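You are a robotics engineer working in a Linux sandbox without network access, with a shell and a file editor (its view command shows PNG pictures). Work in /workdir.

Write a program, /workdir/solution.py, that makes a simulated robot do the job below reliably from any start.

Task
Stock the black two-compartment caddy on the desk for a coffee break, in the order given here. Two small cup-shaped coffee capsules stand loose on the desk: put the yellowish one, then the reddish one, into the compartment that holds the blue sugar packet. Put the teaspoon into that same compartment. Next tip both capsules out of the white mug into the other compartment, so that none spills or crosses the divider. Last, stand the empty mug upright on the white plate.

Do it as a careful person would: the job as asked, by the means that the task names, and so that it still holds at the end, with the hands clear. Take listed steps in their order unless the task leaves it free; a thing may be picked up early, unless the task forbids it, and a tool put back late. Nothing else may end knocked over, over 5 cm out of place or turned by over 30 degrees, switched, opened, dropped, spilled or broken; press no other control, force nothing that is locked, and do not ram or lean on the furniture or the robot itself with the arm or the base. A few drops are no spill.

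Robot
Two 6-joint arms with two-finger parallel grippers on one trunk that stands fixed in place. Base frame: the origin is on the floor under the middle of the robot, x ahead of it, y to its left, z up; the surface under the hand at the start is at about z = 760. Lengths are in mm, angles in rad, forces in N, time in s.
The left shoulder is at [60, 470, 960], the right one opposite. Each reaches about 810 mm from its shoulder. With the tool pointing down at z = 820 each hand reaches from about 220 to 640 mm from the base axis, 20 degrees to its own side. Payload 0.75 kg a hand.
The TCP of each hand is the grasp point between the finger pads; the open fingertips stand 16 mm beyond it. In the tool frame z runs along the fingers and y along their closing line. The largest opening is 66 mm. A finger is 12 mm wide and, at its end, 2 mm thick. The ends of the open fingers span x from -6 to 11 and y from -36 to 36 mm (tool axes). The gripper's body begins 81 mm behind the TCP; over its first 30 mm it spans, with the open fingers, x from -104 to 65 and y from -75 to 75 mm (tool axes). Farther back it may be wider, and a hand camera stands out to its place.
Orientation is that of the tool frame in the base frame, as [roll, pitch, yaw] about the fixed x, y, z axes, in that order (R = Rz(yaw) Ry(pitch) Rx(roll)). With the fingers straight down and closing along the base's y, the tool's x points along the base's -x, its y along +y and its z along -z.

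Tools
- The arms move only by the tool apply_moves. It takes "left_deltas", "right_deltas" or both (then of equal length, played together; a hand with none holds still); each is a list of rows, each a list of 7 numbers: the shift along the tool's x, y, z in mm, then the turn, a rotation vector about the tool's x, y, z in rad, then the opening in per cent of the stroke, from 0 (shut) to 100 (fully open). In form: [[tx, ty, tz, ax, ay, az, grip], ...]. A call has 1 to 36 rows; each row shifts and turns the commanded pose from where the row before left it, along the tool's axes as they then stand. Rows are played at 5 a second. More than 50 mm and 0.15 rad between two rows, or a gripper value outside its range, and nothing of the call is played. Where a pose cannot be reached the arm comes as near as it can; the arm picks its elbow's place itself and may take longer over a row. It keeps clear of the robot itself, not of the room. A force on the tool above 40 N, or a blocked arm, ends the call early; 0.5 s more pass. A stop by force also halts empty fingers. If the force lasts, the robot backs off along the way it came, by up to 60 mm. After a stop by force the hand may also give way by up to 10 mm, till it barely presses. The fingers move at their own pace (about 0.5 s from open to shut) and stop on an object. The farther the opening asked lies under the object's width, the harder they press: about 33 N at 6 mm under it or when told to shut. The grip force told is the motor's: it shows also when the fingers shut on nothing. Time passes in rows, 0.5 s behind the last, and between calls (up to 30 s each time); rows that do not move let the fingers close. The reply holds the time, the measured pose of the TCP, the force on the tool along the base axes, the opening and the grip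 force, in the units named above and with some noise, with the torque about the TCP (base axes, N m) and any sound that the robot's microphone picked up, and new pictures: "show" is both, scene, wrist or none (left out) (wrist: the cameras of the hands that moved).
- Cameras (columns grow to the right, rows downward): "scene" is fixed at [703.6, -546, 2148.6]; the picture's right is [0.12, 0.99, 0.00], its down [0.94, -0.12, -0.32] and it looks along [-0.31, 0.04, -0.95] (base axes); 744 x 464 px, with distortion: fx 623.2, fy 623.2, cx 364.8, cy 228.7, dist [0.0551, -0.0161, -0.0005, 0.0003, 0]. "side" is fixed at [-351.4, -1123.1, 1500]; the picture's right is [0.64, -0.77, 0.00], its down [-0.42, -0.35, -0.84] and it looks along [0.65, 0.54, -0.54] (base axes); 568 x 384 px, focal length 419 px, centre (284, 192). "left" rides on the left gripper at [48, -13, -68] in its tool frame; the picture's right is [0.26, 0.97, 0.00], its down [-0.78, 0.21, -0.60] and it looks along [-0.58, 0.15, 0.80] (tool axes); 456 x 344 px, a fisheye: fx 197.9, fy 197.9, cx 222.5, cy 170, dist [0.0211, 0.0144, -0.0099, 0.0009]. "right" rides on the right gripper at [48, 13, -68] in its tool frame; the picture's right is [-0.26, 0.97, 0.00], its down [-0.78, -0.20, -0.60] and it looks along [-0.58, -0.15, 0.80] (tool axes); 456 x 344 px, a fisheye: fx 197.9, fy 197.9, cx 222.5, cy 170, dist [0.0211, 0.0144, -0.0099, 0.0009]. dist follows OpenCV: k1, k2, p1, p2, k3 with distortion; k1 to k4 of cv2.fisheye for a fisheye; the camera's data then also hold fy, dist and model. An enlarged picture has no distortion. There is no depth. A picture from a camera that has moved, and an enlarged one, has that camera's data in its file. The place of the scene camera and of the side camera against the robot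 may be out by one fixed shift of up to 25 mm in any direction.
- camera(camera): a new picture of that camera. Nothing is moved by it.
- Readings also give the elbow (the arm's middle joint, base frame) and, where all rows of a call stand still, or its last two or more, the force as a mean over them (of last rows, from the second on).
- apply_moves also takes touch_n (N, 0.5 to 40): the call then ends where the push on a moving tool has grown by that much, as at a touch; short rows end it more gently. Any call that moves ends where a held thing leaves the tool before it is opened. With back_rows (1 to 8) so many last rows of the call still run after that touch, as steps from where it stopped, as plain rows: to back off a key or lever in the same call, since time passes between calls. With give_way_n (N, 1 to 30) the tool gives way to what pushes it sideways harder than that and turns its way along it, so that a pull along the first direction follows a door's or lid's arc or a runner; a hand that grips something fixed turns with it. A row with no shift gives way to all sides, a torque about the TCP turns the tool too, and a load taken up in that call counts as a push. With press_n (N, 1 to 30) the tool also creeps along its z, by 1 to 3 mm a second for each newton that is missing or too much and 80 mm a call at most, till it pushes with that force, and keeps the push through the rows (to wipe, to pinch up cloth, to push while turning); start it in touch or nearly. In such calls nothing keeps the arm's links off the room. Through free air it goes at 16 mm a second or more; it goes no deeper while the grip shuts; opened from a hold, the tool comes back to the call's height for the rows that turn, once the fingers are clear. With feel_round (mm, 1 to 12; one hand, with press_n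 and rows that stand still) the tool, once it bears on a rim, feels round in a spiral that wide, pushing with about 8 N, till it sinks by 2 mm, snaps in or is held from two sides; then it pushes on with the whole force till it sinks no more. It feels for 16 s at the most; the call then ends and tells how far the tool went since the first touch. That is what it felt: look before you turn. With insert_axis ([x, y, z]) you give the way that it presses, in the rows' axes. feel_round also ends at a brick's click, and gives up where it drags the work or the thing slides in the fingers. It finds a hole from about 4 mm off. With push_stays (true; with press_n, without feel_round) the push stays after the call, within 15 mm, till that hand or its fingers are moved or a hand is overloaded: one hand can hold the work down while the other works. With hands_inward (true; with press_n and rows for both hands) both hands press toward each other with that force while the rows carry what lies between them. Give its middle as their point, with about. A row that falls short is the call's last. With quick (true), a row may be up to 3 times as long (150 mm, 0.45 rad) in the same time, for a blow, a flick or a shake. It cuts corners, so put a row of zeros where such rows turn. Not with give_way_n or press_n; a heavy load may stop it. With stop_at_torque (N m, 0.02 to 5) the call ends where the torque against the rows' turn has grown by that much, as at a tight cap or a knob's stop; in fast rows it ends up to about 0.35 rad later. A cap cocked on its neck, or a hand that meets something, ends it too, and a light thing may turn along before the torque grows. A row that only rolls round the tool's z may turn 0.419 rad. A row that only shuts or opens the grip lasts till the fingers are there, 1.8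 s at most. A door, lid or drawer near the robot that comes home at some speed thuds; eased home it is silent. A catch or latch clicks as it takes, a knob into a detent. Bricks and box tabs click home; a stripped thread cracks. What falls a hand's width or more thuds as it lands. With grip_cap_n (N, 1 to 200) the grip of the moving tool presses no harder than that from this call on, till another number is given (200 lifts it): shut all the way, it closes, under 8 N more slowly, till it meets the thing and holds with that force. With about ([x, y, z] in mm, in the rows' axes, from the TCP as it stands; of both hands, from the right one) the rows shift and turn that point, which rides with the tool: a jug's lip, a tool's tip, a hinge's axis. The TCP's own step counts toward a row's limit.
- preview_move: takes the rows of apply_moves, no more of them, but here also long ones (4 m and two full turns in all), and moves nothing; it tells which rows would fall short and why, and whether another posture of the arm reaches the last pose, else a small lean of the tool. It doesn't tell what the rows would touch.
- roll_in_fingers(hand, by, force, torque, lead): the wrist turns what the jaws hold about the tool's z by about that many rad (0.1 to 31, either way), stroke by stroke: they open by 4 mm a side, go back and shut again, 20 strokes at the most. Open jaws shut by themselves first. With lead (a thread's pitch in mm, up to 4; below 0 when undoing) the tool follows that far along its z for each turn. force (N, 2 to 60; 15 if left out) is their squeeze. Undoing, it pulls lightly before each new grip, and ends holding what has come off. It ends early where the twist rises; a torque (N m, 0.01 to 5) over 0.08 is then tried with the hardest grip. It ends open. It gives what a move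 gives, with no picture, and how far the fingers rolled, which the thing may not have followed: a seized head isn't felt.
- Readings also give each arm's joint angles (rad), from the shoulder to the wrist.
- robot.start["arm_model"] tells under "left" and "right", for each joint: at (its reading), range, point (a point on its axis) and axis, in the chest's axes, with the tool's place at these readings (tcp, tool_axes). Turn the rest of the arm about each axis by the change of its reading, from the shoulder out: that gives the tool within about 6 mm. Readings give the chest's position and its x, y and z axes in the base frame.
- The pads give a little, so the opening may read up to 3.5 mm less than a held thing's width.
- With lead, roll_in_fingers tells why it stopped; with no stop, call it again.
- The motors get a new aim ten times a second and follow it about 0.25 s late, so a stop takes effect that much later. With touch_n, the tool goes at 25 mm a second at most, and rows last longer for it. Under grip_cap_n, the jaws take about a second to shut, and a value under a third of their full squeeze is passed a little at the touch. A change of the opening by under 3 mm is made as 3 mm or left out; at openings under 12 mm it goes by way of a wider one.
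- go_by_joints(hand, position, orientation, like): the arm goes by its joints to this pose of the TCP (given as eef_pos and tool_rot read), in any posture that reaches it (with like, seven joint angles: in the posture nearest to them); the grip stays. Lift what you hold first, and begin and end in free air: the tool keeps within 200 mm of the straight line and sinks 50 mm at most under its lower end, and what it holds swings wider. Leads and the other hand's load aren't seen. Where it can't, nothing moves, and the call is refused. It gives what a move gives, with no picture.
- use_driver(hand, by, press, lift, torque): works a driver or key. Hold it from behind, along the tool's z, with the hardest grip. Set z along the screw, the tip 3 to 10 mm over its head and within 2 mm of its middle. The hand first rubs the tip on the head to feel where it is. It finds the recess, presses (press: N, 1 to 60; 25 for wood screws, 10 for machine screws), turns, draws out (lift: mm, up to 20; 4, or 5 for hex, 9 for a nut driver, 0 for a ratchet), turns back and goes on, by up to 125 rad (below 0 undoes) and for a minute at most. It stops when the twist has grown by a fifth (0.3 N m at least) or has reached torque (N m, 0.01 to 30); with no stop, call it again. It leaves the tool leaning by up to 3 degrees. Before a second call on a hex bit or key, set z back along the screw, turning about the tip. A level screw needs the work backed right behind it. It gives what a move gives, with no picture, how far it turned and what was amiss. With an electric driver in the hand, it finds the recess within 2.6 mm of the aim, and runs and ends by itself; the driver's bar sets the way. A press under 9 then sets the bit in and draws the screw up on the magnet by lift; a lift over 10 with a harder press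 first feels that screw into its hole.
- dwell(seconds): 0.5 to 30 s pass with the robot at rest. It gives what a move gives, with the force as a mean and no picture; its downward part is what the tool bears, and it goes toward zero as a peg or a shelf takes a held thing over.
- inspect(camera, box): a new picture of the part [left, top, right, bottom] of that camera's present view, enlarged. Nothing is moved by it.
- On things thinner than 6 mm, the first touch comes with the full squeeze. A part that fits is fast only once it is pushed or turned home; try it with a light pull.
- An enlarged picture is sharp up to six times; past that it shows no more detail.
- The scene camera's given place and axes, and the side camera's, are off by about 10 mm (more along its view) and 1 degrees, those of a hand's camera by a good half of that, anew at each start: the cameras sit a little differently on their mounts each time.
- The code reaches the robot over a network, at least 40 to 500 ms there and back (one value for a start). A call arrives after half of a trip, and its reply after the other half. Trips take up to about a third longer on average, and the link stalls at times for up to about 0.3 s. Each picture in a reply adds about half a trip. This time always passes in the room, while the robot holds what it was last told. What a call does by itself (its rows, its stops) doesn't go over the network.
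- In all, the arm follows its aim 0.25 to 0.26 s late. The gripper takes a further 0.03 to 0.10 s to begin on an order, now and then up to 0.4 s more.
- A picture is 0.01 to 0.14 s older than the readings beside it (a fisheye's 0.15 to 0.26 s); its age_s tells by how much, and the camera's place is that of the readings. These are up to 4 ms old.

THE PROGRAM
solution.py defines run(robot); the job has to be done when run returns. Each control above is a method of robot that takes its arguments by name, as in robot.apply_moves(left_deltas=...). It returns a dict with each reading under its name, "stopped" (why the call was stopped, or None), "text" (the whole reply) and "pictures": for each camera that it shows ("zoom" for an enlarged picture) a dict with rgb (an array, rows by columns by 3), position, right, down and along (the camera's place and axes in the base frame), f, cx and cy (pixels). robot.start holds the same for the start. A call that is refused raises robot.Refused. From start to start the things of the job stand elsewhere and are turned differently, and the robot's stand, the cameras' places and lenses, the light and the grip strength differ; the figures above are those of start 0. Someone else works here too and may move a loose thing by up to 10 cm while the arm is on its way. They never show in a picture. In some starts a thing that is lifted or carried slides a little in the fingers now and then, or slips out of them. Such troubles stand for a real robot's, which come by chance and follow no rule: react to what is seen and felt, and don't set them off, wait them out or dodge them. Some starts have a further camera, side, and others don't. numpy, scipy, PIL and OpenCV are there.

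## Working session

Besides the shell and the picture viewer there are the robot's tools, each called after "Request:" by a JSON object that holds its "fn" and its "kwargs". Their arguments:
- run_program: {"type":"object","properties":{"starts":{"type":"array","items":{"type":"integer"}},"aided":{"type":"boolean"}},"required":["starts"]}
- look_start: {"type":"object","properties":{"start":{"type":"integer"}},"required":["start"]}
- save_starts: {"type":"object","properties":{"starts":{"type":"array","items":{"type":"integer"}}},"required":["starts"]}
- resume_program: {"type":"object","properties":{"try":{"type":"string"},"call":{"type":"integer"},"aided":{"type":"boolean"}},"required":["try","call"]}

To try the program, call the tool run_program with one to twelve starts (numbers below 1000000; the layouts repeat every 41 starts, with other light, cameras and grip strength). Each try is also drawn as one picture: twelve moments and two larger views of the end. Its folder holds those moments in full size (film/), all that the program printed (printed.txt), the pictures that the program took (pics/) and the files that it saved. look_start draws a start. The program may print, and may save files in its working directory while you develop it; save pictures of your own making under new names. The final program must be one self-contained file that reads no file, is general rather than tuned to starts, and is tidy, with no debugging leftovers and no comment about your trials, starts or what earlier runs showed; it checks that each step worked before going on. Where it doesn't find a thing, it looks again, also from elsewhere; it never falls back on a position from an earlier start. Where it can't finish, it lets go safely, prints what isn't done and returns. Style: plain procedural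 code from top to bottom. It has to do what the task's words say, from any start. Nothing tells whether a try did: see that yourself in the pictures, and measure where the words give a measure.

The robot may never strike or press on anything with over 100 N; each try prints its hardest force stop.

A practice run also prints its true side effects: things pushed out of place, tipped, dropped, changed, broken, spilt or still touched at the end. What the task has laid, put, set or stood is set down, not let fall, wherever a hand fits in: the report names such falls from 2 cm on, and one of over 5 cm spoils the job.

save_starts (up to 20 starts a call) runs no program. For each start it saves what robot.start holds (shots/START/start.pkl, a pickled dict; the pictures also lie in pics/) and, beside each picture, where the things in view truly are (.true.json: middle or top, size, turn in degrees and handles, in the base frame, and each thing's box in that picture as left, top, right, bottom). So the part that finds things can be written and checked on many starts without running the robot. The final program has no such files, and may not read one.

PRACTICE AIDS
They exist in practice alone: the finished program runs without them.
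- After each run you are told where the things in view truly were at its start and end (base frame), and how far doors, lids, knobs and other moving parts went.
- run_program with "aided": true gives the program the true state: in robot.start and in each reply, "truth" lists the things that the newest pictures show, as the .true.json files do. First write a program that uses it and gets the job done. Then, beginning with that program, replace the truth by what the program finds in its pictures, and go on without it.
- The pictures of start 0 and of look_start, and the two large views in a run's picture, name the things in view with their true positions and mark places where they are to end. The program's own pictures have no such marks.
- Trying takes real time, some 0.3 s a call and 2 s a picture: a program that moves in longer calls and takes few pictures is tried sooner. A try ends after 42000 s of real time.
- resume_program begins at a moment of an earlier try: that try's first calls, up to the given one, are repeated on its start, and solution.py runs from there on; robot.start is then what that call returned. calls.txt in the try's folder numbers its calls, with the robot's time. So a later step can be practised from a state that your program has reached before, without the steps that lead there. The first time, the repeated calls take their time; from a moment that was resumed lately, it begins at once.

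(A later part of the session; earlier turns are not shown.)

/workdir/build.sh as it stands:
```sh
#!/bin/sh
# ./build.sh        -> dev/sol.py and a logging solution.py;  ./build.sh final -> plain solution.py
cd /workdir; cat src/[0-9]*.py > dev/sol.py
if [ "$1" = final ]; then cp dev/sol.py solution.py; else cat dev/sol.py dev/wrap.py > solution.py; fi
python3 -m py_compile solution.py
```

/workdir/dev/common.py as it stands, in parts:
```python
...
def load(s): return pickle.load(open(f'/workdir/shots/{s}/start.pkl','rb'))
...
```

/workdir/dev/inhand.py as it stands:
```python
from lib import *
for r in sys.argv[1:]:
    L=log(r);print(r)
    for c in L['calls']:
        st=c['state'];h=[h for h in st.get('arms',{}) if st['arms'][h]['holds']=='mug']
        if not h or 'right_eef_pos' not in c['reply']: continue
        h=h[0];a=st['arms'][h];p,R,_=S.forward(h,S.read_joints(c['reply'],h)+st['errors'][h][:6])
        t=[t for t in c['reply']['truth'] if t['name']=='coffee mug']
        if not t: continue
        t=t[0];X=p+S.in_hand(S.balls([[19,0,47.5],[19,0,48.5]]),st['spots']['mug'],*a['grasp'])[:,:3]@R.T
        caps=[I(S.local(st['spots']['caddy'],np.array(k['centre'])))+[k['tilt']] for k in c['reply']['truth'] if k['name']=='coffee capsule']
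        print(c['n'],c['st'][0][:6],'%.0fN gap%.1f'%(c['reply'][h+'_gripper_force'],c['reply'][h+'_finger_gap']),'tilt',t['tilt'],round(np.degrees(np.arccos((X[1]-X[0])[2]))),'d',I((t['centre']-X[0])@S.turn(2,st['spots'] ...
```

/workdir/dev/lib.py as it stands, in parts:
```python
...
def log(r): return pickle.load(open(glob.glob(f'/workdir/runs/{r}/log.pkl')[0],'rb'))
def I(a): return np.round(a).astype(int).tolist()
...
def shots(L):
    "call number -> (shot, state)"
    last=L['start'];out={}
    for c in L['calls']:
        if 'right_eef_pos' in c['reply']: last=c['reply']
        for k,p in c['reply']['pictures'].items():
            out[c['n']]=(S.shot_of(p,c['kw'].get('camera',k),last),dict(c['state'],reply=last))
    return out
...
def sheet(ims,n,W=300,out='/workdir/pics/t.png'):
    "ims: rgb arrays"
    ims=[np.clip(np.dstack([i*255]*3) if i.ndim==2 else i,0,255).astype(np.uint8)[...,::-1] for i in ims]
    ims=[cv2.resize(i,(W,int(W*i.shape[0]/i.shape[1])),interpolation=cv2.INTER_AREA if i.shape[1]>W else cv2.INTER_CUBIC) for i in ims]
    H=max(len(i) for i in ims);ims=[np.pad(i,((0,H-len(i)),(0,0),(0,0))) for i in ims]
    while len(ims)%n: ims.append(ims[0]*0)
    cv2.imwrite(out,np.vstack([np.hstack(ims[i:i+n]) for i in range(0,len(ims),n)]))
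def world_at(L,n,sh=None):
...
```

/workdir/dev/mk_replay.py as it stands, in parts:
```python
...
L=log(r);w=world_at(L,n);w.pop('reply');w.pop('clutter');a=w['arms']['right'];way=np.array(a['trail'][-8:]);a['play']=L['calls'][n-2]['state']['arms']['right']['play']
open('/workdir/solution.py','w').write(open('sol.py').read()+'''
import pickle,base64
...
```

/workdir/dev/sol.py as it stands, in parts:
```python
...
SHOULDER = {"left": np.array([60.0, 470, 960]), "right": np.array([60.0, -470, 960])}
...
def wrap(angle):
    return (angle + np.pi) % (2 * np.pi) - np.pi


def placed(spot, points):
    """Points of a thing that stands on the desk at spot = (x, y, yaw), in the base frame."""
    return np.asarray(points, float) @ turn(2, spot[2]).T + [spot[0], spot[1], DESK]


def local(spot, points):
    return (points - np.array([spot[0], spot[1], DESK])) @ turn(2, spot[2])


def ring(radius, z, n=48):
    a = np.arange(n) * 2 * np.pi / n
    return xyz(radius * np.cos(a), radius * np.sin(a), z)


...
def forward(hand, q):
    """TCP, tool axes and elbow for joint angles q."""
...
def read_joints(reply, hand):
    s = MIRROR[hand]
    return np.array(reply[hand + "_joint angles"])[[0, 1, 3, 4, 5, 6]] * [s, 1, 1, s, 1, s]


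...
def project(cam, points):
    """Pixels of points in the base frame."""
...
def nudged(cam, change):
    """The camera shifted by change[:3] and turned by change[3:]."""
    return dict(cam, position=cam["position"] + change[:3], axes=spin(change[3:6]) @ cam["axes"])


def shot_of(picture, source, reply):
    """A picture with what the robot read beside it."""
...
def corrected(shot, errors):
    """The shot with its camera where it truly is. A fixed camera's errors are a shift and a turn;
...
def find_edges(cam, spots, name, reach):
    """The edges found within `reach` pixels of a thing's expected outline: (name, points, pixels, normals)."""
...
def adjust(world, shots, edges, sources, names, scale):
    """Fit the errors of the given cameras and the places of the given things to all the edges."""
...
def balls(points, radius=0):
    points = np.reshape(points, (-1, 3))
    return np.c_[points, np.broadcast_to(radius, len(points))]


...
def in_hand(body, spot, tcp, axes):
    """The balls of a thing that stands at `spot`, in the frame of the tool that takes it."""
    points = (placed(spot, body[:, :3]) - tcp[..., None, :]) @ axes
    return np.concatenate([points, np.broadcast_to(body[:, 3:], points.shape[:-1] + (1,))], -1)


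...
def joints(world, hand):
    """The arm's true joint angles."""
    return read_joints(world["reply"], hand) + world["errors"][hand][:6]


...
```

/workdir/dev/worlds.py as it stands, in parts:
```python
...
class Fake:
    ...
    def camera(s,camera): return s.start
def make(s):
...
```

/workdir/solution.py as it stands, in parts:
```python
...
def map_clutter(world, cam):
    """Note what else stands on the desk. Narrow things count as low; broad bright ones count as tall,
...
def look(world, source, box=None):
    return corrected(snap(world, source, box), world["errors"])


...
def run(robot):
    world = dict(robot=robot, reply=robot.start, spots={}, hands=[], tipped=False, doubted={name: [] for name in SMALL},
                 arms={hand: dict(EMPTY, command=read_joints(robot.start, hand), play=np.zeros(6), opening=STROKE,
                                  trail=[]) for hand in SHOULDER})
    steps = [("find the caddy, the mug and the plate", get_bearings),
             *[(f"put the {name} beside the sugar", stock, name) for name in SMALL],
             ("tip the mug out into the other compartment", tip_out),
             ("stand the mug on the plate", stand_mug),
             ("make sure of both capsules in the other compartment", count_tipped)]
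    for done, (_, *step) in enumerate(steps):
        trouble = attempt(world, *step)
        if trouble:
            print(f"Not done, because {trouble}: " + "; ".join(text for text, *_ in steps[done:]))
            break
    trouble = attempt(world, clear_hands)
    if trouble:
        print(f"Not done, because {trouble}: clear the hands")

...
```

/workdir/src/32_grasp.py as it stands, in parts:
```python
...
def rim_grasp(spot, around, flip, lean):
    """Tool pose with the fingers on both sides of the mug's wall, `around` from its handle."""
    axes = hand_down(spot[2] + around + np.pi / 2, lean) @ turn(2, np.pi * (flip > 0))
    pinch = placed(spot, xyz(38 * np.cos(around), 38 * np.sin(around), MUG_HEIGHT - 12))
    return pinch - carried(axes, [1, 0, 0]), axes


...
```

```bash
cd /workdir/dev && cat >> lib.py <<'E'
def true_caddy(T,like):
    "true caddy spot from a truth list (None if not listed)"
    c=[t for t in T if t['name']=='caddy']
    if len(c)<2: return None
    P=np.array([t.get('centre',t.get('top')) for t in c]);d=P[0]-P[1];y=np.radians(c[0]['yaw'])
    y2=np.arctan2(d[1],d[0])+np.pi/2;y+=0.3*S.wrap(2*(y2-y))/2
    return np.r_[P.mean(0)[:2],like[2]+S.wrap(2*(y-like[2]))/2]
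E
cat > slides.py <<'E'
from lib import *
NM={'teaspoon':'teaspoon','mug':'coffee mug'}
for f in sorted(glob.glob('../runs/%s*/log.txt'%sys.argv[1])):
    r=f.split('/')[2];L=log(r);o={};k=0;tc=None;lost={}
    for c in L['calls']:
        st=c['state']
        if 'caddy' in st.get('spots',{}):
            t=true_caddy(c['reply'].get('truth',[]),st['spots']['caddy']);tc=tc if t is None else t
        if 'right_eef_pos' not in c['reply'] or 'errors' not in st: continue
        h=[h for h in st['arms'] if st['arms'][h]['holds']]
        if not h: k=c['n'];last=c;continue
        h=h[0];n=st['arms'][h]['holds']
        if c['reply']['stopped']: lost[k,n]='LOST(%s z%.0f)'%(c['st'][0][:4],c['reply'][h+'_eef_pos'][2]-760);continue
        if c['st'][0] in('set_down','set_fingers'): continue
        for d in ([last] if (k,n) not in o else [])+[c]:
            if d['reply'][h+'_finger_gap']<.5: continue
            p,R,_=S.forward(h,S.read_joints(d['reply'],h)+st['errors'][h][:6])
            T=[S.placed(st['spots']['caddy'],S.local(tc,np.array(t['centre']))) for t in d['reply'].get('truth',[]) if t['name']==NM.get(n,'coffee capsule')]
            if T: o.setdefault((k,n),[]).append((min(T,key=lambda t:np.linalg.norm(t-p))-p)@R)
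    print(r[1:3]+'_'+r[9:],*['%s%d:z%+.0f,x%+.0f'%(n[0],k,*[max(np.array(v)[:,i]-v[0][i],key=abs) for i in (2,0)]) for (k,n),v in o.items() if np.abs(np.array(v)-v[0]).max()>4],*[n[0]+str(k)+':'+v for (k,n),v in lost.items()])
E
python3 - <<'E'
from lib import *
L=log('017_start88');print([t for t in L['start']['truth'] if t['name']=='caddy'])
E
python3 slides.py 01[2-57]
```

```text
[{'name': 'caddy', 'top': [422.0, -452.0, 764.0], 'size': [316.0, 99.0], 'yaw': 176.0}, {'name': 'caddy', 'top': [414.0, -569.0, 764.0], 'size': [316.0, 99.0], 'yaw': 176.0}]
12_45 y20:z+4,x-5 r37:z+43,x-62 t54:z+20,x-9 m71:z-6,x-3
12_50 y37:LOST(stra z93)
12_55 y21:z-35,x-112 r38:z+9,x+2 m70:z+5,x-6
12_61 y20:z+3,x-2 r36:z+10,x+6 t52:z+23,x+9 m67:z-4,x+4 m67:LOST(trav z258)
12_72 r40:z+7,x+1 t57:z+17,x-4 m73:LOST(trav z290)
13_45 y33:z-2,x-1
13_50 r71:z+1,x+2 t93:z+2,x+7 m116:z+4,x+5
14_44
14_45
14_55 r57:z-2,x-4 t97:z-4,x+11 m118:z+4,x-4 t79:LOST(with z32)
14_57 r53:z-7,x-13 t80:z+2,x-4 m102:z+3,x-9
14_58
14_61 t72:z-3,x+4 m97:z-2,x+4
14_72 m88:z+3,x+4
14_73 r50:z-1,x-8 t71:z-5,x+11 m96:z+4,x-5
15_58 t81:z+3,x-4 m104:z+4,x+2
15_65 y27:z-1,x-7 t84:z-1,x-1 m103:z+3,x-5
15_87 y27:z+10,x+3
17_100 r53:z-2,x-8 t74:z-2,x-7 m95:z+4,x-4
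17_115 y28:z+1,x-3 r51:z+4,x-2 t75:z+6,x-13 m98:z-5,x-3
17_117 y29:z+3,x+3 r50:z+2,x+1 t72:z+2,x-10 m93:z+3,x-9
17_84 y26:z+2,x+6 r47:z+1,x-11 t70:z+1,x+2 m90:z+3,x+3
17_86 t67:z+1,x+4
17_88 r49:z+2,x-10 t153:z+3,x+4 t74:LOST(with z55) t95:LOST(trav z150) m174:LOST(trav z242)
17_90 y28:z-1,x+6 r52:z+3,x+10 t75:z-3,x+10 m116:z+3,x-8 m100:LOST(with z148)
17_92 y43:z+7,x+1 m120:z+20,x+8
```

```bash
cd /workdir/dev && cat > mk_resume.py <<'E'
"mk_resume.py RUN CALL STEP: solution.py that goes on after CALL of RUN with step number STEP (4 = tip_out)"
from lib import *
import base64,os
r,n,k=sys.argv[1],int(sys.argv[2]),int(sys.argv[3])
os.system('/workdir/build.sh')
L=log(r);w=dict(L['calls'][n]['state'])
s=open('/workdir/solution.py').read()
s=s.replace('    for done, (_, *step) in enumerate(steps):','    import base64;world.update(pickle.loads(base64.b64decode(%r)));map_clutter(world,look(world,"scene"));steps=steps[%d:]\n    for done, (_, *step) in enumerate(steps):'%(base64.b64encode(pickle.dumps(w)),k))
open('/workdir/solution.py','w').write(s)
E
grep -E "^(16[0-9]|17[0-9]) " ../runs/017_start88/log.txt | cut -c1-120;  grep -E "^(8[5-9]|9[0-9]|10[0-3]) " ../runs/017_start90/log.txt | cut -c1-170; grep -E "^(11[7-9]|12[0-5]) " ../runs/017_start92/log.txt | cut -c1-120; python3 inhand.py 017_start92 | cut -c1-100
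```

```text
160 withdraw<set_down r t356 rows11 at[-38, 77, 183] gap17.8/0N F[-2, 1, -10]
161 stock
162 sharpen<search
163 sharpen<search
164 sharpen<search
165 travel<park r t368 rows36 at[-319, -250, 376] gap66.1/0N F[1, -1, 9]
166 travel<park r t369 rows1 at[-321, -251, 375] gap66.1/0N F[1, 0, 5]
167 survey<overview
168 travel<hover r t376 rows18 at[-134, -257, 158] gap66.1/0N F[2, -3, 7]
169 shift_of<hover
170 reach<take r t378 rows5 at[-141, -267, 123] gap40.0/0N F[3, -2, 6]
171 shift_of<take
172 reach<take r t380 rows6 at[-141, -268, 82] gap40.0/0N F[1, -3, 6]
173 set_fingers<take r t382 rows4 at[-141, -267, 82] gap4.9/26N F[-1, 2, 9]
174 set_fingers<take r t383 rows4 at[-141, -267, 82] gap4.9/26N F[0, 1, 8]
175 withdraw<take r t386 rows9 at[-138, -256, 153] gap4.7/26N F[-1, 0, -13]
176 mug_is_empty<take
177 travel<hover r t390 rows24 at[-48, -292, 241] gap0.0/21N F[-2, 4, -3] STOP stopped in row 6 (right hand): the held t
178 travel<hover [heard: thud]
179 travel<park r t396 rows15 at[-317, -247, 384] gap65.5/0N F[2, -11, 6]
85 sharpen<search
86 sharpen<search
87 sharpen<search
88 travel<park r t195 rows31 at[-409, -258, 378] gap65.9/0N F[7, 7, -11]
89 survey<overview
90 travel<hover r t203 rows19 at[-144, -259, 154] gap65.9/0N F[-1, -3, 7]
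91 shift_of<hover
92 travel<hover r t211 rows24 at[-151, -264, 152] gap65.9/0N F[1, 16, -2]
93 shift_of<hover
94 travel<hover r t216 rows2 at[-144, -255, 151] gap65.9/0N F[0, -18, -1]
95 shift_of<hover
96 reach<take r t218 rows4 at[-144, -255, 126] gap40.0/0N F[-1, -2, 7]
97 shift_of<take
98 reach<take r t220 rows7 at[-141, -257, 83] gap40.0/0N F[-1, -3, 7]
99 set_fingers<take r t222 rows4 at[-140, -257, 83] gap5.2/33N F[-2, -1, 8]
100 set_fingers<take r t223 rows4 at[-140, -257, 83] gap5.2/33N F[-1, -2, 6]
101 withdraw<take r t226 rows9 at[-147, -254, 146] gap0.0/26N F[-1, 0, 2] STOP stopped in row 9 (right hand): the held thing left the tool; the commanded pose is now the 
102 withdraw<take
103 withdraw<travel r t230 rows2 at[-144, -255, 150] gap0.0/26N F[1, 0, -8]
117 shift_of<take
118 reach<take r t267 rows7 at[-138, -258, 84] gap40.0/0N F[1, 3, 7]
119 set_fingers<take r t269 rows4 at[-138, -258, 84] gap4.2/34N F[-3, -1, 5]
120 set_fingers<take r t270 rows4 at[-138, -258, 84] gap4.2/33N F[-2, 0, 5]
121 withdraw<take r t273 rows9 at[-139, -265, 148] gap3.5/33N F[0, 2, -15]
122 mug_is_empty<take
123 travel<hover r t279 rows20 at[-1, -62, 224] gap3.5/33N F[-8, -13, -4]
124 shift_of<hover
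125 tip_out r t282 rows12 at[-41, -59, 194] gap3.5/33N F[3, 3, 3]
017_start92
121 withdr 33N gap3.5 tilt 4 1 d [4, 0, -17]  
123 travel 33N gap3.5 tilt 50 49 d [15, 0, -13]  
125 tip_ou 33N gap3.5 tilt 85 84 d [20, 0, -5]  
126 tip_ou 33N gap3.5 tilt 123 123 d [15, -3, 4] [[-84, 41, 17, 0], [-27, 41, 17, 0], [-118, -55, 17
127 withdr 33N gap3.5 tilt 48 48 d [8, -8, -9]  
130 travel 33N gap3.5 tilt 8 0 d [-3, 2, -11]  
132 reach 33N gap3.5 tilt 8 0 d [-4, 2, -10]  
133 set_do 33N gap3.8 tilt 5 3 d [-3, 4, -7]  
134 set_fi 0N gap28.5 tilt 0 3 d [-6, 7, -10]  
```

```bash
cd /workdir/dev && cat ed.py && sed -i 's/MUG_HEIGHT - 12))/MUG_HEIGHT - 26))/' ../src/32_grasp.py && python3 mk_resume.py 017_start88 166 4
```

```text
import glob
def sub(*pairs):
    for a,b in pairs:
        hits=[p for p in sorted(glob.glob('/workdir/src/*.py'))+['/workdir/dev/wrap.py'] if a in open(p).read()]
        assert len(hits)==1,(hits,a)
        s=open(hits[0]).read();assert s.count(a)==1,a
        open(hits[0],'w').write(s.replace(a,b))
def func(name,text):
    "replace a top-level function"
    import re
    for p in glob.glob('/workdir/src/*.py'):
        s=open(p).read();m=re.search(r'^def %s\(.*?(?=\n\n\n|\n*\Z)'%name,s,re.S|re.M)
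        if m: open(p,'w').write((s[:m.start()]+text.strip('\n')+s[m.end():]) if text else s[:m.start()-3]+s[m.end():]);return
    raise KeyError(name)
```

Request:
{"fn": "resume_program", "kwargs": {"try": "017_start88", "call": 166, "aided": true}}

```text
start 88: the program ran to its end; ended at 467 s after 35 calls; force stops 2, the hardest at 54 N; side effects: coffee mug tipped; picture: runs/025_start88/film.png
truly, at the start (base frame, mm): coffee capsule middle [329.0, -337.0, 773.0], turned -38.0 degrees; caddy top [422.0, -452.0, 764.0], turned 176.0 degrees; coffee capsule middle [455.0, -315.0, 773.0], turned 69.0 degrees; teaspoon middle [437.0, -122.0, 767.0], turned 135.0 degrees; coffee mug middle [245.0, -719.0, 807.0], turned 176.0 degrees; caddy top [414.0, -569.0, 764.0], turned 176.0 degrees; coffee capsule middle [280.0, -721.0, 780.0], turned 176.0 degrees; coffee capsule middle [246.0, -719.0, 780.0], turned 176.0 degrees; used plate middle [396.0, -830.0, 770.0], turned 176.0 degrees; sharpener crank middle [377.0, 501.0, 801.0], turned to 0.0 degrees (shut 0.0, open 360.0); shavings drawer middle [366.0, 556.0, 780.0], slid to 0.0 (shut 0.0, open 60.0); stitch selector middle [569.0, -273.0, 965.0], turned to 0.0 degrees (shut 0.0, open 70.0); blunt pencil middle [381.0, 424.0, 763.0], turned 177.0 degrees; blunt pencil middle [380.0, 399.0, 763.0], turned 176.0 degrees; winder spindle middle [644.0, -275.0, 1033.0], turned to 0.0 degrees (shut 0.0, open 360.0); handwheel middle [639.0, -347.0, 975.0], turned to -0.0 degrees (shut 0.0, open 360.0)
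truly, at the end (base frame, mm): coffee capsule middle [382.0, -462.0, 777.0], turned -28.0 degrees; caddy top [422.0, -452.0, 764.0], turned 176.0 degrees; coffee capsule middle [310.0, -449.0, 777.0], turned 22.0 degrees; teaspoon middle [386.0, -414.0, 772.0], turned 166.0 degrees; coffee mug middle [219.0, -810.0, 790.0], turned -127.0 degrees; caddy top [414.0, -569.0, 764.0], turned 176.0 degrees; used plate middle [399.0, -828.0, 770.0], turned 178.0 degrees; sharpener crank middle [377.0, 501.0, 801.0], turned to 0.0 degrees (shut 0.0, open 360.0); shavings drawer middle [366.0, 556.0, 780.0], slid to 0.0 (shut 0.0, open 60.0); blunt pencil middle [381.0, 424.0, 763.0], turned 177.0 degrees; blunt pencil middle [380.0, 399.0, 763.0], turned 176.0 degrees
truly, parts that move: sharpener crank turns from 0 (shut) to 360 (open) degrees: 0 at the start, 0 to 0 on the way, 0 at the end; shavings drawer slides from 0 (shut) to 60 (open) mm: 0 at the start, 0 to 0 on the way, 0 at the end; stitch selector turns from 0 (shut) to 70 (open) degrees: 0 at the start, 0 to 0 on the way, 0 at the end; winder spindle turns from 0 (shut) to 360 (open) degrees: 0 at the start, 0 to 0 on the way, 0 at the end; handwheel turns from 0 (shut) to 360 (open) degrees: -0 at the start, -0 to -0 on the way, -0 at the end; sewing speed dial turns from 0 (shut) to 70 (open) degrees: 0 at the start, 0 to 0 on the way, 0 at the end; sewing machine switch turns from 0 (shut) to 20 (open) degrees: -0 at the start, -0 to -0 on the way, -0 at the end; bobbin cover slides from 0 (shut) to 28 (open) mm: 0 at the start, 0 to 0 on the way, 0 at the end
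Not done, because the mug is no longer where it was: tip the mug out into the other compartment; stand the mug on the plate; make sure of both capsules in the other compartment
```

```bash
cd /workdir/dev && grep -E "^([0-9]|1[0-6]) " ../runs/025_start88/log.txt | cut -c1-150; python3 mk_resume.py 017_start90 88 4
```

```text
1 
2 survey<overview
3 travel<hover r t378 rows20 at[-136, -257, 144] gap66.1/0N F[1, -2, 8]
4 shift_of<hover
5 reach<take r t379 rows5 at[-139, -266, 107] gap40.0/0N F[4, -2, 7]
6 shift_of<take
7 reach<take r t381 rows6 at[-140, -267, 69] gap40.0/0N F[2, -4, 6]
8 set_fingers<take r t383 rows4 at[-140, -267, 69] gap4.7/26N F[0, 0, 7]
9 set_fingers<take r t384 rows4 at[-140, -267, 69] gap4.7/26N F[1, 0, 6]
10 withdraw<take r t387 rows9 at[-139, -255, 138] gap4.7/26N F[-1, 0, -15]
11 travel<hover r t391 rows26 at[-55, -294, 229] gap0.0/20N F[-1, 4, -2] STOP stopped in row 7 (right hand): the held thing left the tool; the command
12 travel<hover
13 travel<park r t397 rows14 at[-316, -246, 383] gap65.5/0N F[1, -6, -2]
14 survey<overview
15 travel<hover r t404 rows13 at[-169, -264, 137] gap65.5/0N F[1, -2, 7]
16 shift_of<hover
```

Request:
{"fn": "resume_program", "kwargs": {"try": "017_start90", "call": 88, "aided": true}}

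```text
start 90: the program ran to its end; ended at 326 s after 45 calls; force stops 0; side effects: none; picture: runs/026_start90/film.png
truly, at the start (base frame, mm): coffee capsule middle [597.0, -608.0, 773.0], turned 62.0 degrees; caddy top [417.0, -769.0, 764.0], turned 132.0 degrees; coffee capsule middle [517.0, -610.0, 773.0], turned 110.0 degrees; teaspoon middle [439.0, -508.0, 767.0], turned 29.0 degrees; coffee mug middle [105.0, -839.0, 807.0], turned 132.0 degrees; caddy top [331.0, -848.0, 764.0], turned 132.0 degrees; coffee capsule middle [128.0, -865.0, 780.0], turned 132.0 degrees; coffee capsule middle [106.0, -840.0, 780.0], turned 132.0 degrees; used plate middle [166.0, -1034.0, 770.0], turned -54.0 degrees
truly, at the end (base frame, mm): coffee capsule middle [384.0, -739.0, 777.0], turned 92.0 degrees; caddy top [417.0, -769.0, 764.0], turned 132.0 degrees; coffee capsule middle [428.0, -750.0, 777.0], turned 148.0 degrees; teaspoon middle [354.0, -708.0, 771.0], turned 94.0 degrees; coffee mug middle [180.0, -1022.0, 814.0], turned 62.0 degrees; caddy top [331.0, -848.0, 764.0], turned 132.0 degrees; coffee capsule middle [346.0, -912.0, 777.0], turned -91.0 degrees; coffee capsule middle [398.0, -953.0, 777.0], turned -146.0 degrees; used plate middle [166.0, -1034.0, 770.0], turned -54.0 degrees
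truly, parts that move: stitch selector turns from 0 (shut) to 70 (open) degrees: 0 at the start, 0 to 0 on the way, 0 at the end; handwheel turns from 0 (shut) to 360 (open) degrees: -0 at the start, -0 to -0 on the way, -0 at the end; winder spindle turns from 0 (shut) to 360 (open) degrees: 0 at the start, 0 to 0 on the way, 0 at the end; sewing speed dial turns from 0 (shut) to 70 (open) degrees: 0 at the start, 0 to 0 on the way, 0 at the end; sewing machine switch turns from 0 (shut) to 20 (open) degrees: -0 at the start, -0 to -0 on the way, -0 at the end; bobbin cover slides from 0 (shut) to 28 (open) mm: 0 at the start, 0 to 0 on the way, 0 at the end; letter scale tare button slides from 0 (shut) to 2 (open) mm: -0 at the start, -0 to -0 on the way, -0 at the end; charger contact 1 slides from 0 (shut) to 4 (open) mm: -0 at the start, -0 to -0 on the way, -0 at the end
```

```bash
cd /workdir/dev && grep -E "STOP|TROUBLE|plan_pour|withdraw<take" ../runs/026_start90/log.txt | cut -c1-150; python3 inhand.py 026_start90 | cut -c1-160; cat ../runs/017_start88/calls.txt | sed -n '75,76p;96,97p;175,177p' | cut -c1-200; ls ../runs/017_start88
```

```text
    plan_pour cost 7.08 slack 10  [  2.31   0.06 -83.38  87.29 164.72  -2.62  71.33]
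    plan_pour cost 7.03 slack 13  [  3.59  -0.01 129.98  46.89 180.    31.25  28.68]
    plan_pour cost 7.13 slack 8  [  1.57   0.05  47.96  98.16 179.99  16.55 157.16]
    plan_pour cost 6.85 slack 9  [  3.68   0.25 129.46  45.65 153.78  25.19  55.12]
12 withdraw<take r t221 rows9 at[-147, -268, 132] gap3.3/33N F[1, 0, -13]
    plan_pour cost 6.86 slack 9  [  3.66   0.24 129.84  46.19 152.66 -20.33  59.23]
    TROUBLE a capsule is still in the mug
    plan_pour cost 7.02 slack 9  [  3.64   0.24 129.31  46.51 152.47  26.09  73.79]
    TROUBLE a capsule is still in the mug
    plan_pour cost 6.98 slack 2  [   1.51   -0.06 -106.44   95.49  179.87   58.35  131.82]
39 reach<set_down r t313 rows3 at[-5, -318, 104] gap0.0/26N F[-1, 8, -2] STOP stopped in row 3 (right hand): the held thing left the tool; the command
    TROUBLE the mug slipped out of the fingers
026_start90
12 withdr 33N gap3.3 tilt 3 1 d [3, 1, -33]  
13 travel 33N gap3.3 tilt 52 50 d [26, 12, -22]  
15 tip_ou 32N gap3.3 tilt 85 84 d [33, 18, -4]  
16 tip_ou 33N gap3.3 tilt 124 123 d [27, 16, 20] [[-44, 52, 17, 0], [-7, 78, 17, 0], [61, -90, 17, 102], [126, -78, 17, 102]] thud, thud
17 withdr 33N gap3.3 tilt 50 50 d [25, 12, -23]  
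19 travel 34N gap3.3 tilt 2 5 d [-1, 7, -33]  
21 travel 33N gap3.3 tilt 52 50 d [26, 12, -22]  
23 tip_ou 33N gap3.3 tilt 88 88 d [35, 15, -1]  
24 tip_ou 33N gap3.3 tilt 132 132 d [27, 13, 24] [[-44, 52, 17, 0], [-7, 78, 17, 0], [61, -90, 17, 102], [126, -78, 17, 102]] 
25 withdr 33N gap3.3 tilt 50 49 d [27, 11, -23]  
27 travel 33N gap3.3 tilt 2 5 d [-1, 7, -38]  
29 travel 33N gap3.3 tilt 49 47 d [2, -27, -25]  
30 travel 33N gap3.3 tilt 50 49 d [3, -28, -24]  
32 tip_ou 33N gap3.3 tilt 87 88 d [4, -36, -2]  
33 tip_ou 33N gap3.3 tilt 130 132 d [3, -29, 25] [[-44, 52, 17, 0], [-7, 78, 17, 0], [61, -90, 17, 102], [126, -78, 17, 102]] 
34 withdr 33N gap3.3 tilt 49 49 d [3, -26, -25]  
37 travel 33N gap3.7 tilt 19 1 d [-12, -11, -50]  
39 reach 26N gap0.0 tilt 0 0 d [14, 0, -31]  
40 reach 25N gap0.0 tilt 0 0 d [14, 0, -31]  
75 155.4 s apply_moves
76 158.1 s dwell
96 205.3 s apply_moves
97 208.8 s apply_moves
175 385.7 s apply_moves
176 385.8 s camera
177 389.5 s apply_moves
calls.txt
film
film.png
log.pkl
log.txt
pics
printed.txt
solution.py
```

```bash
cd /workdir/dev; cat t_pour.py worlds.py; cd .. && ./build.sh; cd dev; cat > h1.py <<'E'
from lib import *
import worlds
for s in (2,6,8,13,20,24,28,29,33,0,1,3):
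    w=worlds.make(s);c=w['spots']['caddy'];print(s,w['hands'],I(S.local(c,S.SHOULDER['right'])),I(c[:2]),round(c[2]*57.3))
E
python3 h1.py
```

```text
from worlds import *
from multiprocessing import Pool
def one(s):
        w=make(s);o=''
        t=time.time();P=[];old=S.plan_pour
        def f(*a): r=old(*a);P.append((a[3][0],r));return r
        S.plan_pour=f;p=S.plan_mug_grasp(w,'right','mug');S.plan_pour=old
        q=[r for k,r in P if k is p['tcp']][0]
        o+='%d %s | s%d m%d %s %s q%s %s %.0fs\n'%(s,I(np.degrees(p['values'][:4])),q['slack'],q.get('margin',0),I(np.degrees(q['values'][:2])),I(q['values'][2:]),I(np.degrees(q['way'][-1,3:])),[round(float(r['cost']),1) for k,r in P],time.time()-t)
        return o.replace(', ',',')
if __name__=='__main__':
  for o in Pool(2).imap(one,[int(a) for a in sys.argv[1:]]): print(o,end='')
from lib import *
class Fake:
    Refused=RuntimeError
    def __init__(s,d): s.start=d
    def camera(s,camera): return s.start
def make(s):
    d=load(s);w=dict(robot=Fake(d),reply=d,spots={},hands=[],tipped=False,doubted={n:[] for n in S.SMALL},errors={k:0*v for k,v in S.ERROR_SPREAD.items()},
        arms={h:dict(S.EMPTY,command=S.read_joints(d,h),play=np.zeros(6),opening=66,trail=[]) for h in S.SHOULDER})
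    L=layout(s);sh=S.snap(w,'scene')
    w['spots']={'caddy':L['caddy'],'mug':L['mug'],'plate':np.r_[L['plate'],0]}
    for reach in (20,12,8,4,2):
        cam=S.corrected(sh,w['errors']);S.adjust(w,[sh],[[S.find_edges(cam,w['spots'],n,reach) for n in S.SHAPES]],['scene'],[],max(reach/4,.6))
    S.map_clutter(w,S.corrected(sh,w['errors']));w['sugar']=np.array([107,57,117.])
    for n,p in zip(S.SMALL,[np.r_[c,0] for c in L['caps']][:2]+[L['spoon']]): w['spots'][n]=p;S.erase_clutter(w,n)
    w['hands']=[h for h in ('right','left') if np.linalg.norm(L['caddy'][:2]-S.SHOULDER[h][:2])<780]
    return w
if __name__=='__main__':
    for s in range(41):
        L=layout(s);c=L['caddy'];print(s,I(S.local(c,S.SHOULDER['right'])[:2]),I(S.local(c,np.r_[L['mug'][:2],0])[:2]),round(np.degrees(S.wrap(L['mug'][2]-c[2]))),I(S.local(c,np.r_[L['plate'],0])[:2]),len(L['caps']),end=' | ')
2 ['right'] [-369, 37, 200] [426, -526] -3
6 ['right'] [-360, 15, 200] [418, -510] -4
8 ['right'] [-462, -7, 200] [374, -808] -48
13 ['right'] [-360, 10, 200] [418, -506] -4
20 ['right'] [-429, 19, 200] [489, -460] 4
24 ['right'] [-388, 39, 200] [443, -542] -5
28 ['right'] [-358, 14, 200] [414, -522] -6
29 ['right'] [-363, 14, 200] [421, -510] -4
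33 ['right'] [-371, 24, 200] [428, -520] -4
0 ['right'] [-350, 108, 200] [397, -614] -6
1 ['right'] [-455, -203, 200] [508, -688] -50
3 ['right', 'left'] [-387, -436, 200] [432, -20] 2
```

```bash
cd /workdir/runs && for d in 01[1-7]*; do echo -n "${d#0}: $(grep -E 'tip_out|pour' $d/log.txt | grep -o 'heard: [a-z, ]*' | cut -c8- | tr '\n' '|') ; "; done | sed 's/_start/_/g'; echo; grep -h heard 01[3-7]*/log.txt | grep -v tip_out | sed 's/ r t.*\[heard/ [/' | cut -c1-60
```

```text
11_2:  ; 12_45:  ; 12_50:  ; 12_55:  ; 12_61:  ; 12_72:  ; 13_45:  ; 13_50: thud, thud| ; 14_44: thud, thud| ; 14_45:  ; 14_55: thud| ; 14_57: thud, thud| ; 14_58:  ; 14_61: thud, thud| ; 14_72: thud, thud| ; 14_73: thud, thud| ; 15_58: thud| ; 15_65: thud, thud| ; 15_87:  ; 16_42:  ; 16_65:  ; 16_67: thud| ; 17_100: thud| ; 17_115: thud| ; 17_117: thud, thud| ; 17_84: thud, thud| ; 17_86: thud| ; 17_88:  ; 17_90: thud, thud| ; 17_92: thud, thud| ; 
72 withdraw<set_down [: thud]
178 travel<hover [heard: thud]
```

```bash
cd /workdir/dev && cat > h2.py <<'E'
from lib import *
ims=[]
for r in ('017_start84','017_start86','017_start88','017_start92','017_start115','026_start90'):
    L=log(r);sh=shots(L)
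    ns=[c['n'] for c in L['calls'] if c['st'] and c['st'][0]=='mug_is_empty']
    for n in ns[:2]:
        s,st=sh[n];im=s['rgb'].copy();cam=S.corrected(s,st['errors']);a=st['arms']['right']
        P=S.in_hand(S.balls(S.ring(38,95,24)),st['spots']['mug'],*a['grasp'])[:,:3]
        for p in S.project(cam,cam['tcp']+P@cam['tool'].T): cv2.circle(im,tuple(I(p)),2,(255,0,0),-1)
        cv2.putText(im,r[1:3]+r[9:]+':%d'%n,(5,20),0,.6,(255,255,0),2);ims.append(im)
sheet(ims,4,380)
E
python3 h2.py
```

```text
(no output)
```

View /workdir/pics/t.png

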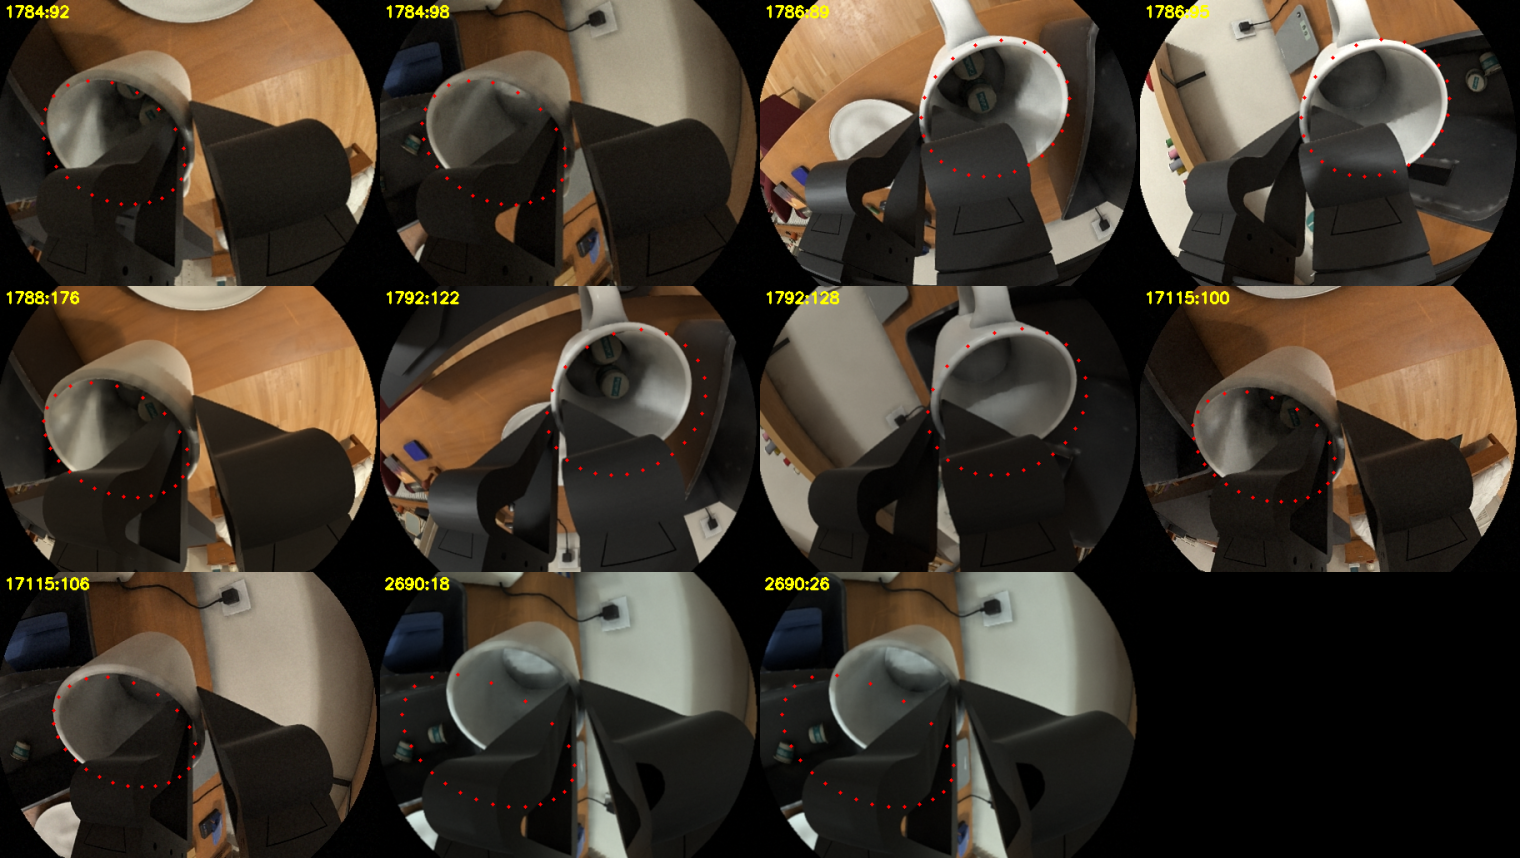

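```bash
cd /workdir/runs; for d in 014_start5[57] 015_start65 017*; do echo -n "${d#0}: "; grep -E -B1 -A3 'touch_down' $d/log.txt | grep -E "^[0-9]" | sed -E 's/^[0-9]+ (.).*at\[.*, (-?[0-9]+)\] gap([0-9.]+).* F\[(-?[0-9]+), (-?[0-9]+), (-?[0-9]+)\]( STOP)?.*/\1 z\2 g\3 F\4,\5,\6\7/' | tr '\n' '|' | cut -c1-520; echo; grep plan_spoon_grasp $d/log.txt | tail -1 | sed 's/.*\] \[/   [/'; done
```

```text
14_start55: 
   [ -0.52   0.09  -0.14   0.64 -12.82]
14_start57: 
   [ -0.32  -0.03  -0.23  -0.13 -13.51]
15_start65: r z20 g30.0 F2,4,5|t z14 g30.0 F4,3,5|t z13 g30.4 F-6,-8,13|s z13 g5.7 F-7,-7,14|s z13 g5.7 F-6,-7,13|w z84 g5.7 F0,-2,-9|

   [  0.09   0.    -0.3    0.   -14.06]
17_start100: r z19 g29.9 F-22,-1,5|t z17 g29.9 F-22,-2,9|s z15 g5.0 F-21,0,6|s z15 g5.0 F-22,0,6|w z78 g5.0 F1,-1,-9|

   [-0.06 -0.01  0.33  0.1  -8.92]
17_start115: r z20 g29.5 F3,0,8|t z21 g28.6 F-18,-16,16|s z21 g5.8 F-8,-4,13|s z21 g5.8 F-8,-4,13|w z71 g5.6 F0,1,-8|

   [ -0.89  -0.01  -0.28   0.01 -13.93]
17_start117: r z21 g29.9 F-25,0,5|t z22 g30.2 F10,-2,10|s z18 g5.2 F7,0,7|s z18 g5.2 F8,-2,8|w z70 g5.2 F0,0,-9|

   [ -0.34  -0.04  -0.13  -0.25 -12.87]
17_start84: r z21 g29.9 F-10,-6,6|t z17 g29.9 F4,0,8|t z17 g29.9 F4,0,14|s z17 g5.4 F0,0,18|s z17 g5.4 F0,0,17|w z77 g5.4 F1,2,-10|

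   [ -0.19   0.    -0.29   0.   -13.99]
17_start86: r z19 g30.0 F-22,-2,6|t z19 g30.4 F8,-2,14|s z19 g5.8 F-20,-1,10|s z19 g5.8 F-20,0,10|w z73 g5.8 F21,1,-6|

   [  0.64  -0.01  -0.37  -0.02 -14.67]
17_start88: r z19 g30.1 F5,3,4|t z15 g30.8 F-18,-16,7|t z15 g31.5 F-20,-19,13|s z15 g5.6 F-12,-12,12|s z15 g5.6 F-12,-12,11|w z56 g0.0 F0,1,0 STOP|r z18 g29.7 F3,2,4|t z16 g30.2 F-5,-3,10|t z16 g31.7 F0,-3,15|s z15 g5.6 F-4,-3,9|s z15 g5.6 F-4,-4,10|w z77 g5.6 F2,2,-7|r z21 g29.5 F4,2,6|t z16 g29.5 F3,4,6|t z16 g30.2 F1,1,13|s z16 g6.8 F-3,-2,0 STOP|113 set_fingers<take|r z23 g29.7 F-11,-8,4|t z17 g30.1 F-11,-6,9|t z16 g31.1 F-15,-8,20|s z16 g17.3 F5,2,-1 STOP|131 set_fingers<take|r z21 g29.7 F-12,-7,6|t z18 g30.4 F0,2,18|t z1

   [ -0.95  -0.03  -0.04  -0.31 -10.93]
17_start90: r z20 g30.0 F-11,2,6|t z17 g29.2 F2,0,14|t z16 g28.9 F-2,3,20|s z17 g5.5 F-6,1,16|s z17 g5.5 F-4,1,15|w z78 g5.5 F14,-2,-8|

   [ -0.21   0.01  -0.24   0.02 -13.86]
17_start92: r z18 g29.8 F2,-3,6|t z18 g31.0 F-14,15,16|s z18 g5.8 F-3,3,2 STOP|84 set_fingers<take|r z18 g29.8 F2,-4,6|t z18 g30.4 F2,-3,18|s z18 g5.4 F-3,-1,19|s z18 g5.4 F-2,0,19|w z83 g5.4 F-1,3,-10|

   [ -0.38   0.    -0.3    0.   -13.97]
```

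```bash
cd /workdir/dev && python3 - <<'E'
from lib import *
for r,n in (('017_start84',96),('017_start86',93),('017_start92',126),('017_start115',104),('017_start90',122)):
    L=log(r);c=L['calls'][n-1];print(r,c['st'],list(L['start']['pictures']),end=' ')
    p,R,e=S.forward('right',S.read_joints(c['reply'],'right')+c['state']['errors']['right'][:6])
    for k in ('scene','side'):
        if k in L['start']['pictures']: print(k,I(S.project(S.shot_of(L['start']['pictures'][k],k,L['start']),p-130*R[:,2])),end=' ')
    print()
E
```

```text
017_start84 ['tip_out'] ['scene', 'right', 'left', 'side'] scene [293, 313] side [349, 192] 
017_start86 ['tip_out'] ['scene', 'right', 'left', 'side'] scene [344, 214] side [213, 198] 
017_start92 ['tip_out'] ['scene', 'right', 'left', 'side'] scene [309, 216] side [292, 155] 
017_start115 ['tip_out'] ['scene', 'right', 'left', 'side'] scene [262, 171] side [418, 206] 
017_start90 ['tip_out'] ['scene', 'right', 'left', 'side'] scene [447, 181] side [217, 141] 
```

```bash
cd /workdir && cat > solution.py <<'E'
import pickle
def run(robot):
    o=dict(start=robot.start)
    for k,(x,y),h in (('scene',(309,216),80),('side',(292,155),85)):
        o[k]=robot.camera(camera=k);o[k+'z']=robot.inspect(camera=k,box=[x-h,y-h,x+h,y+h])
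    pickle.dump(o,open('o.pkl','wb'))
E
```

```text
(no output)
```

Request:
{"fn": "resume_program", "kwargs": {"try": "017_start92", "call": 126, "aided": true}}

```text
start 92: the program ran to its end; ended at 288 s after 4 calls; force stops 1, the hardest at 40 N; side effects: coffee mug tipped; coffee mug is still touched; picture: runs/027_start92/film.png
truly, at the start (base frame, mm): coffee capsule middle [271.0, 128.0, 773.0], turned -127.0 degrees; caddy top [408.0, -25.0, 764.0], turned 177.0 degrees; coffee capsule middle [279.0, 192.0, 773.0], turned -34.0 degrees; teaspoon middle [358.0, 254.0, 767.0], turned 71.0 degrees; coffee mug middle [238.0, -296.0, 807.0], turned 177.0 degrees; caddy top [403.0, -142.0, 764.0], turned 177.0 degrees; coffee capsule middle [272.0, -298.0, 780.0], turned 177.0 degrees; coffee capsule middle [238.0, -296.0, 780.0], turned 177.0 degrees; used plate middle [391.0, -403.0, 770.0], turned 177.0 degrees; sewing start key middle [578.0, 429.0, 950.0], slid to -0.0 (shut 0.0, open 3.0); presser foot lever middle [623.0, 474.0, 965.0], turned to 0.1 degrees (shut 0.0, open 50.0); bobbin cover middle [567.0, 430.0, 830.0], slid to 0.0 (shut 0.0, open 28.0); wound bobbin middle [578.0, 429.0, 822.0], turned 177.0 degrees; stitch selector middle [552.0, 157.0, 965.0], turned to 0.0 degrees (shut 0.0, open 70.0); presser foot middle [618.0, 427.0, 848.0], slid to -0.0 (shut 0.0, open 6.0)
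truly, at the end (base frame, mm): coffee capsule middle [322.0, -35.0, 777.0], turned -101.0 degrees; caddy top [408.0, -24.0, 764.0], turned 177.0 degrees; coffee capsule middle [379.0, -38.0, 777.0], turned -6.0 degrees; teaspoon middle [333.0, 12.0, 771.0], turned 168.0 degrees; coffee mug middle [388.0, -158.0, 1007.0], turned -92.0 degrees; caddy top [402.0, -141.0, 764.0], turned 177.0 degrees; coffee capsule middle [259.0, -107.0, 777.0], turned -79.0 degrees; used plate middle [391.0, -403.0, 770.0], turned 177.0 degrees; carry caddy middle [405.0, -83.0, 865.0], turned 177.0 degrees; food packet middle [518.0, -30.0, 832.0], turned 177.0 degrees; handwheel middle [623.0, 85.0, 975.0], turned to -0.0 degrees (shut 0.0, open 360.0); stitch selector middle [552.0, 157.0, 965.0], turned to 0.0 degrees (shut 0.0, open 70.0); sewing start key middle [578.0, 429.0, 950.0], slid to -0.0 (shut 0.0, open 3.0); presser foot lever middle [623.0, 474.0, 965.0], turned to 0.1 degrees (shut 0.0, open 50.0); sewing speed dial middle [552.0, 157.0, 875.0], turned to 0.0 degrees (shut 0.0, open 70.0); sewing machine switch middle [536.0, 126.0, 795.0], turned to -0.0 degrees (shut 0.0, open 20.0)
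truly, parts that move: sewing start key slides from 0 (shut) to 3 (open) mm: -0 at the start, -0 to -0 on the way, -0 at the end; presser foot lever turns from 0 (shut) to 50 (open) degrees: 0.1 at the start, 0.1 to 0.1 on the way, 0.1 at the end; bobbin cover slides from 0 (shut) to 28 (open) mm: 0 at the start, 0 to 0 on the way, 0 at the end; stitch selector turns from 0 (shut) to 70 (open) degrees: 0 at the start, 0 to 0 on the way, 0 at the end; presser foot slides from 0 (shut) to 6 (open) mm: -0 at the start, -0 to -0 on the way, -0 at the end; handwheel turns from 0 (shut) to 360 (open) degrees: -0 at the start, -0 to -0 on the way, -0 at the end; winder spindle turns from 0 (shut) to 360 (open) degrees: 0 at the start, 0 to 0 on the way, 0 at the end; sewing speed dial turns from 0 (shut) to 70 (open) degrees: 0 at the start, 0 to 0 on the way, 0 at the end
```

```bash
cd /workdir/dev && cat > h3.py <<'E'
from lib import *
L=log('017_start92');w=world_at(L,127);o=pickle.load(open('../runs/027_start92/o.pkl','rb'));ims=[]
q=S.joints(w,'right');p,R,e=S.forward('right',q);print(np.degrees(q).round())
for k in ('scene','side'):
    v=dict(w,errors=dict(w['errors']))
    if k=='side':
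        v['errors']['scene']=np.zeros(6);sh=dict(S.shot_of(L['start']['pictures'][k],k,L['start']),source='scene')
        for reach in (12,8,4,2):
            cam=S.corrected(sh,v['errors']);S.adjust(v,[sh],[[S.find_edges(cam,v['spots'],n,reach) for n in S.SHAPES]],['scene'],[],max(reach/4,.6))
    cam=S.nudged(S.shot_of(o[k+'z']['pictures']['zoom'],k,w['reply']),v['errors']['scene']);im=(255*(cam['rgb']/255.)**.55).astype(np.uint8)
    for b in S.PALM:
        P=p+R@b[:3];cv2.circle(im,tuple(I(S.project(cam,P))),max(1,int(b[3]*cam['f']/np.linalg.norm(P-cam['position']))),(255,0,0),1)
    for P in np.linspace(p-200*R[:,2],e,6): cv2.circle(im,tuple(I(S.project(cam,P))),int(36*cam['f']/np.linalg.norm(P-cam['position'])),(0,255,0),1)
    ims.append(im)
sheet(ims,2,700)
E
python3 h3.py
```

```text
[  74.   35.  118. -117.  113.   68.]
```

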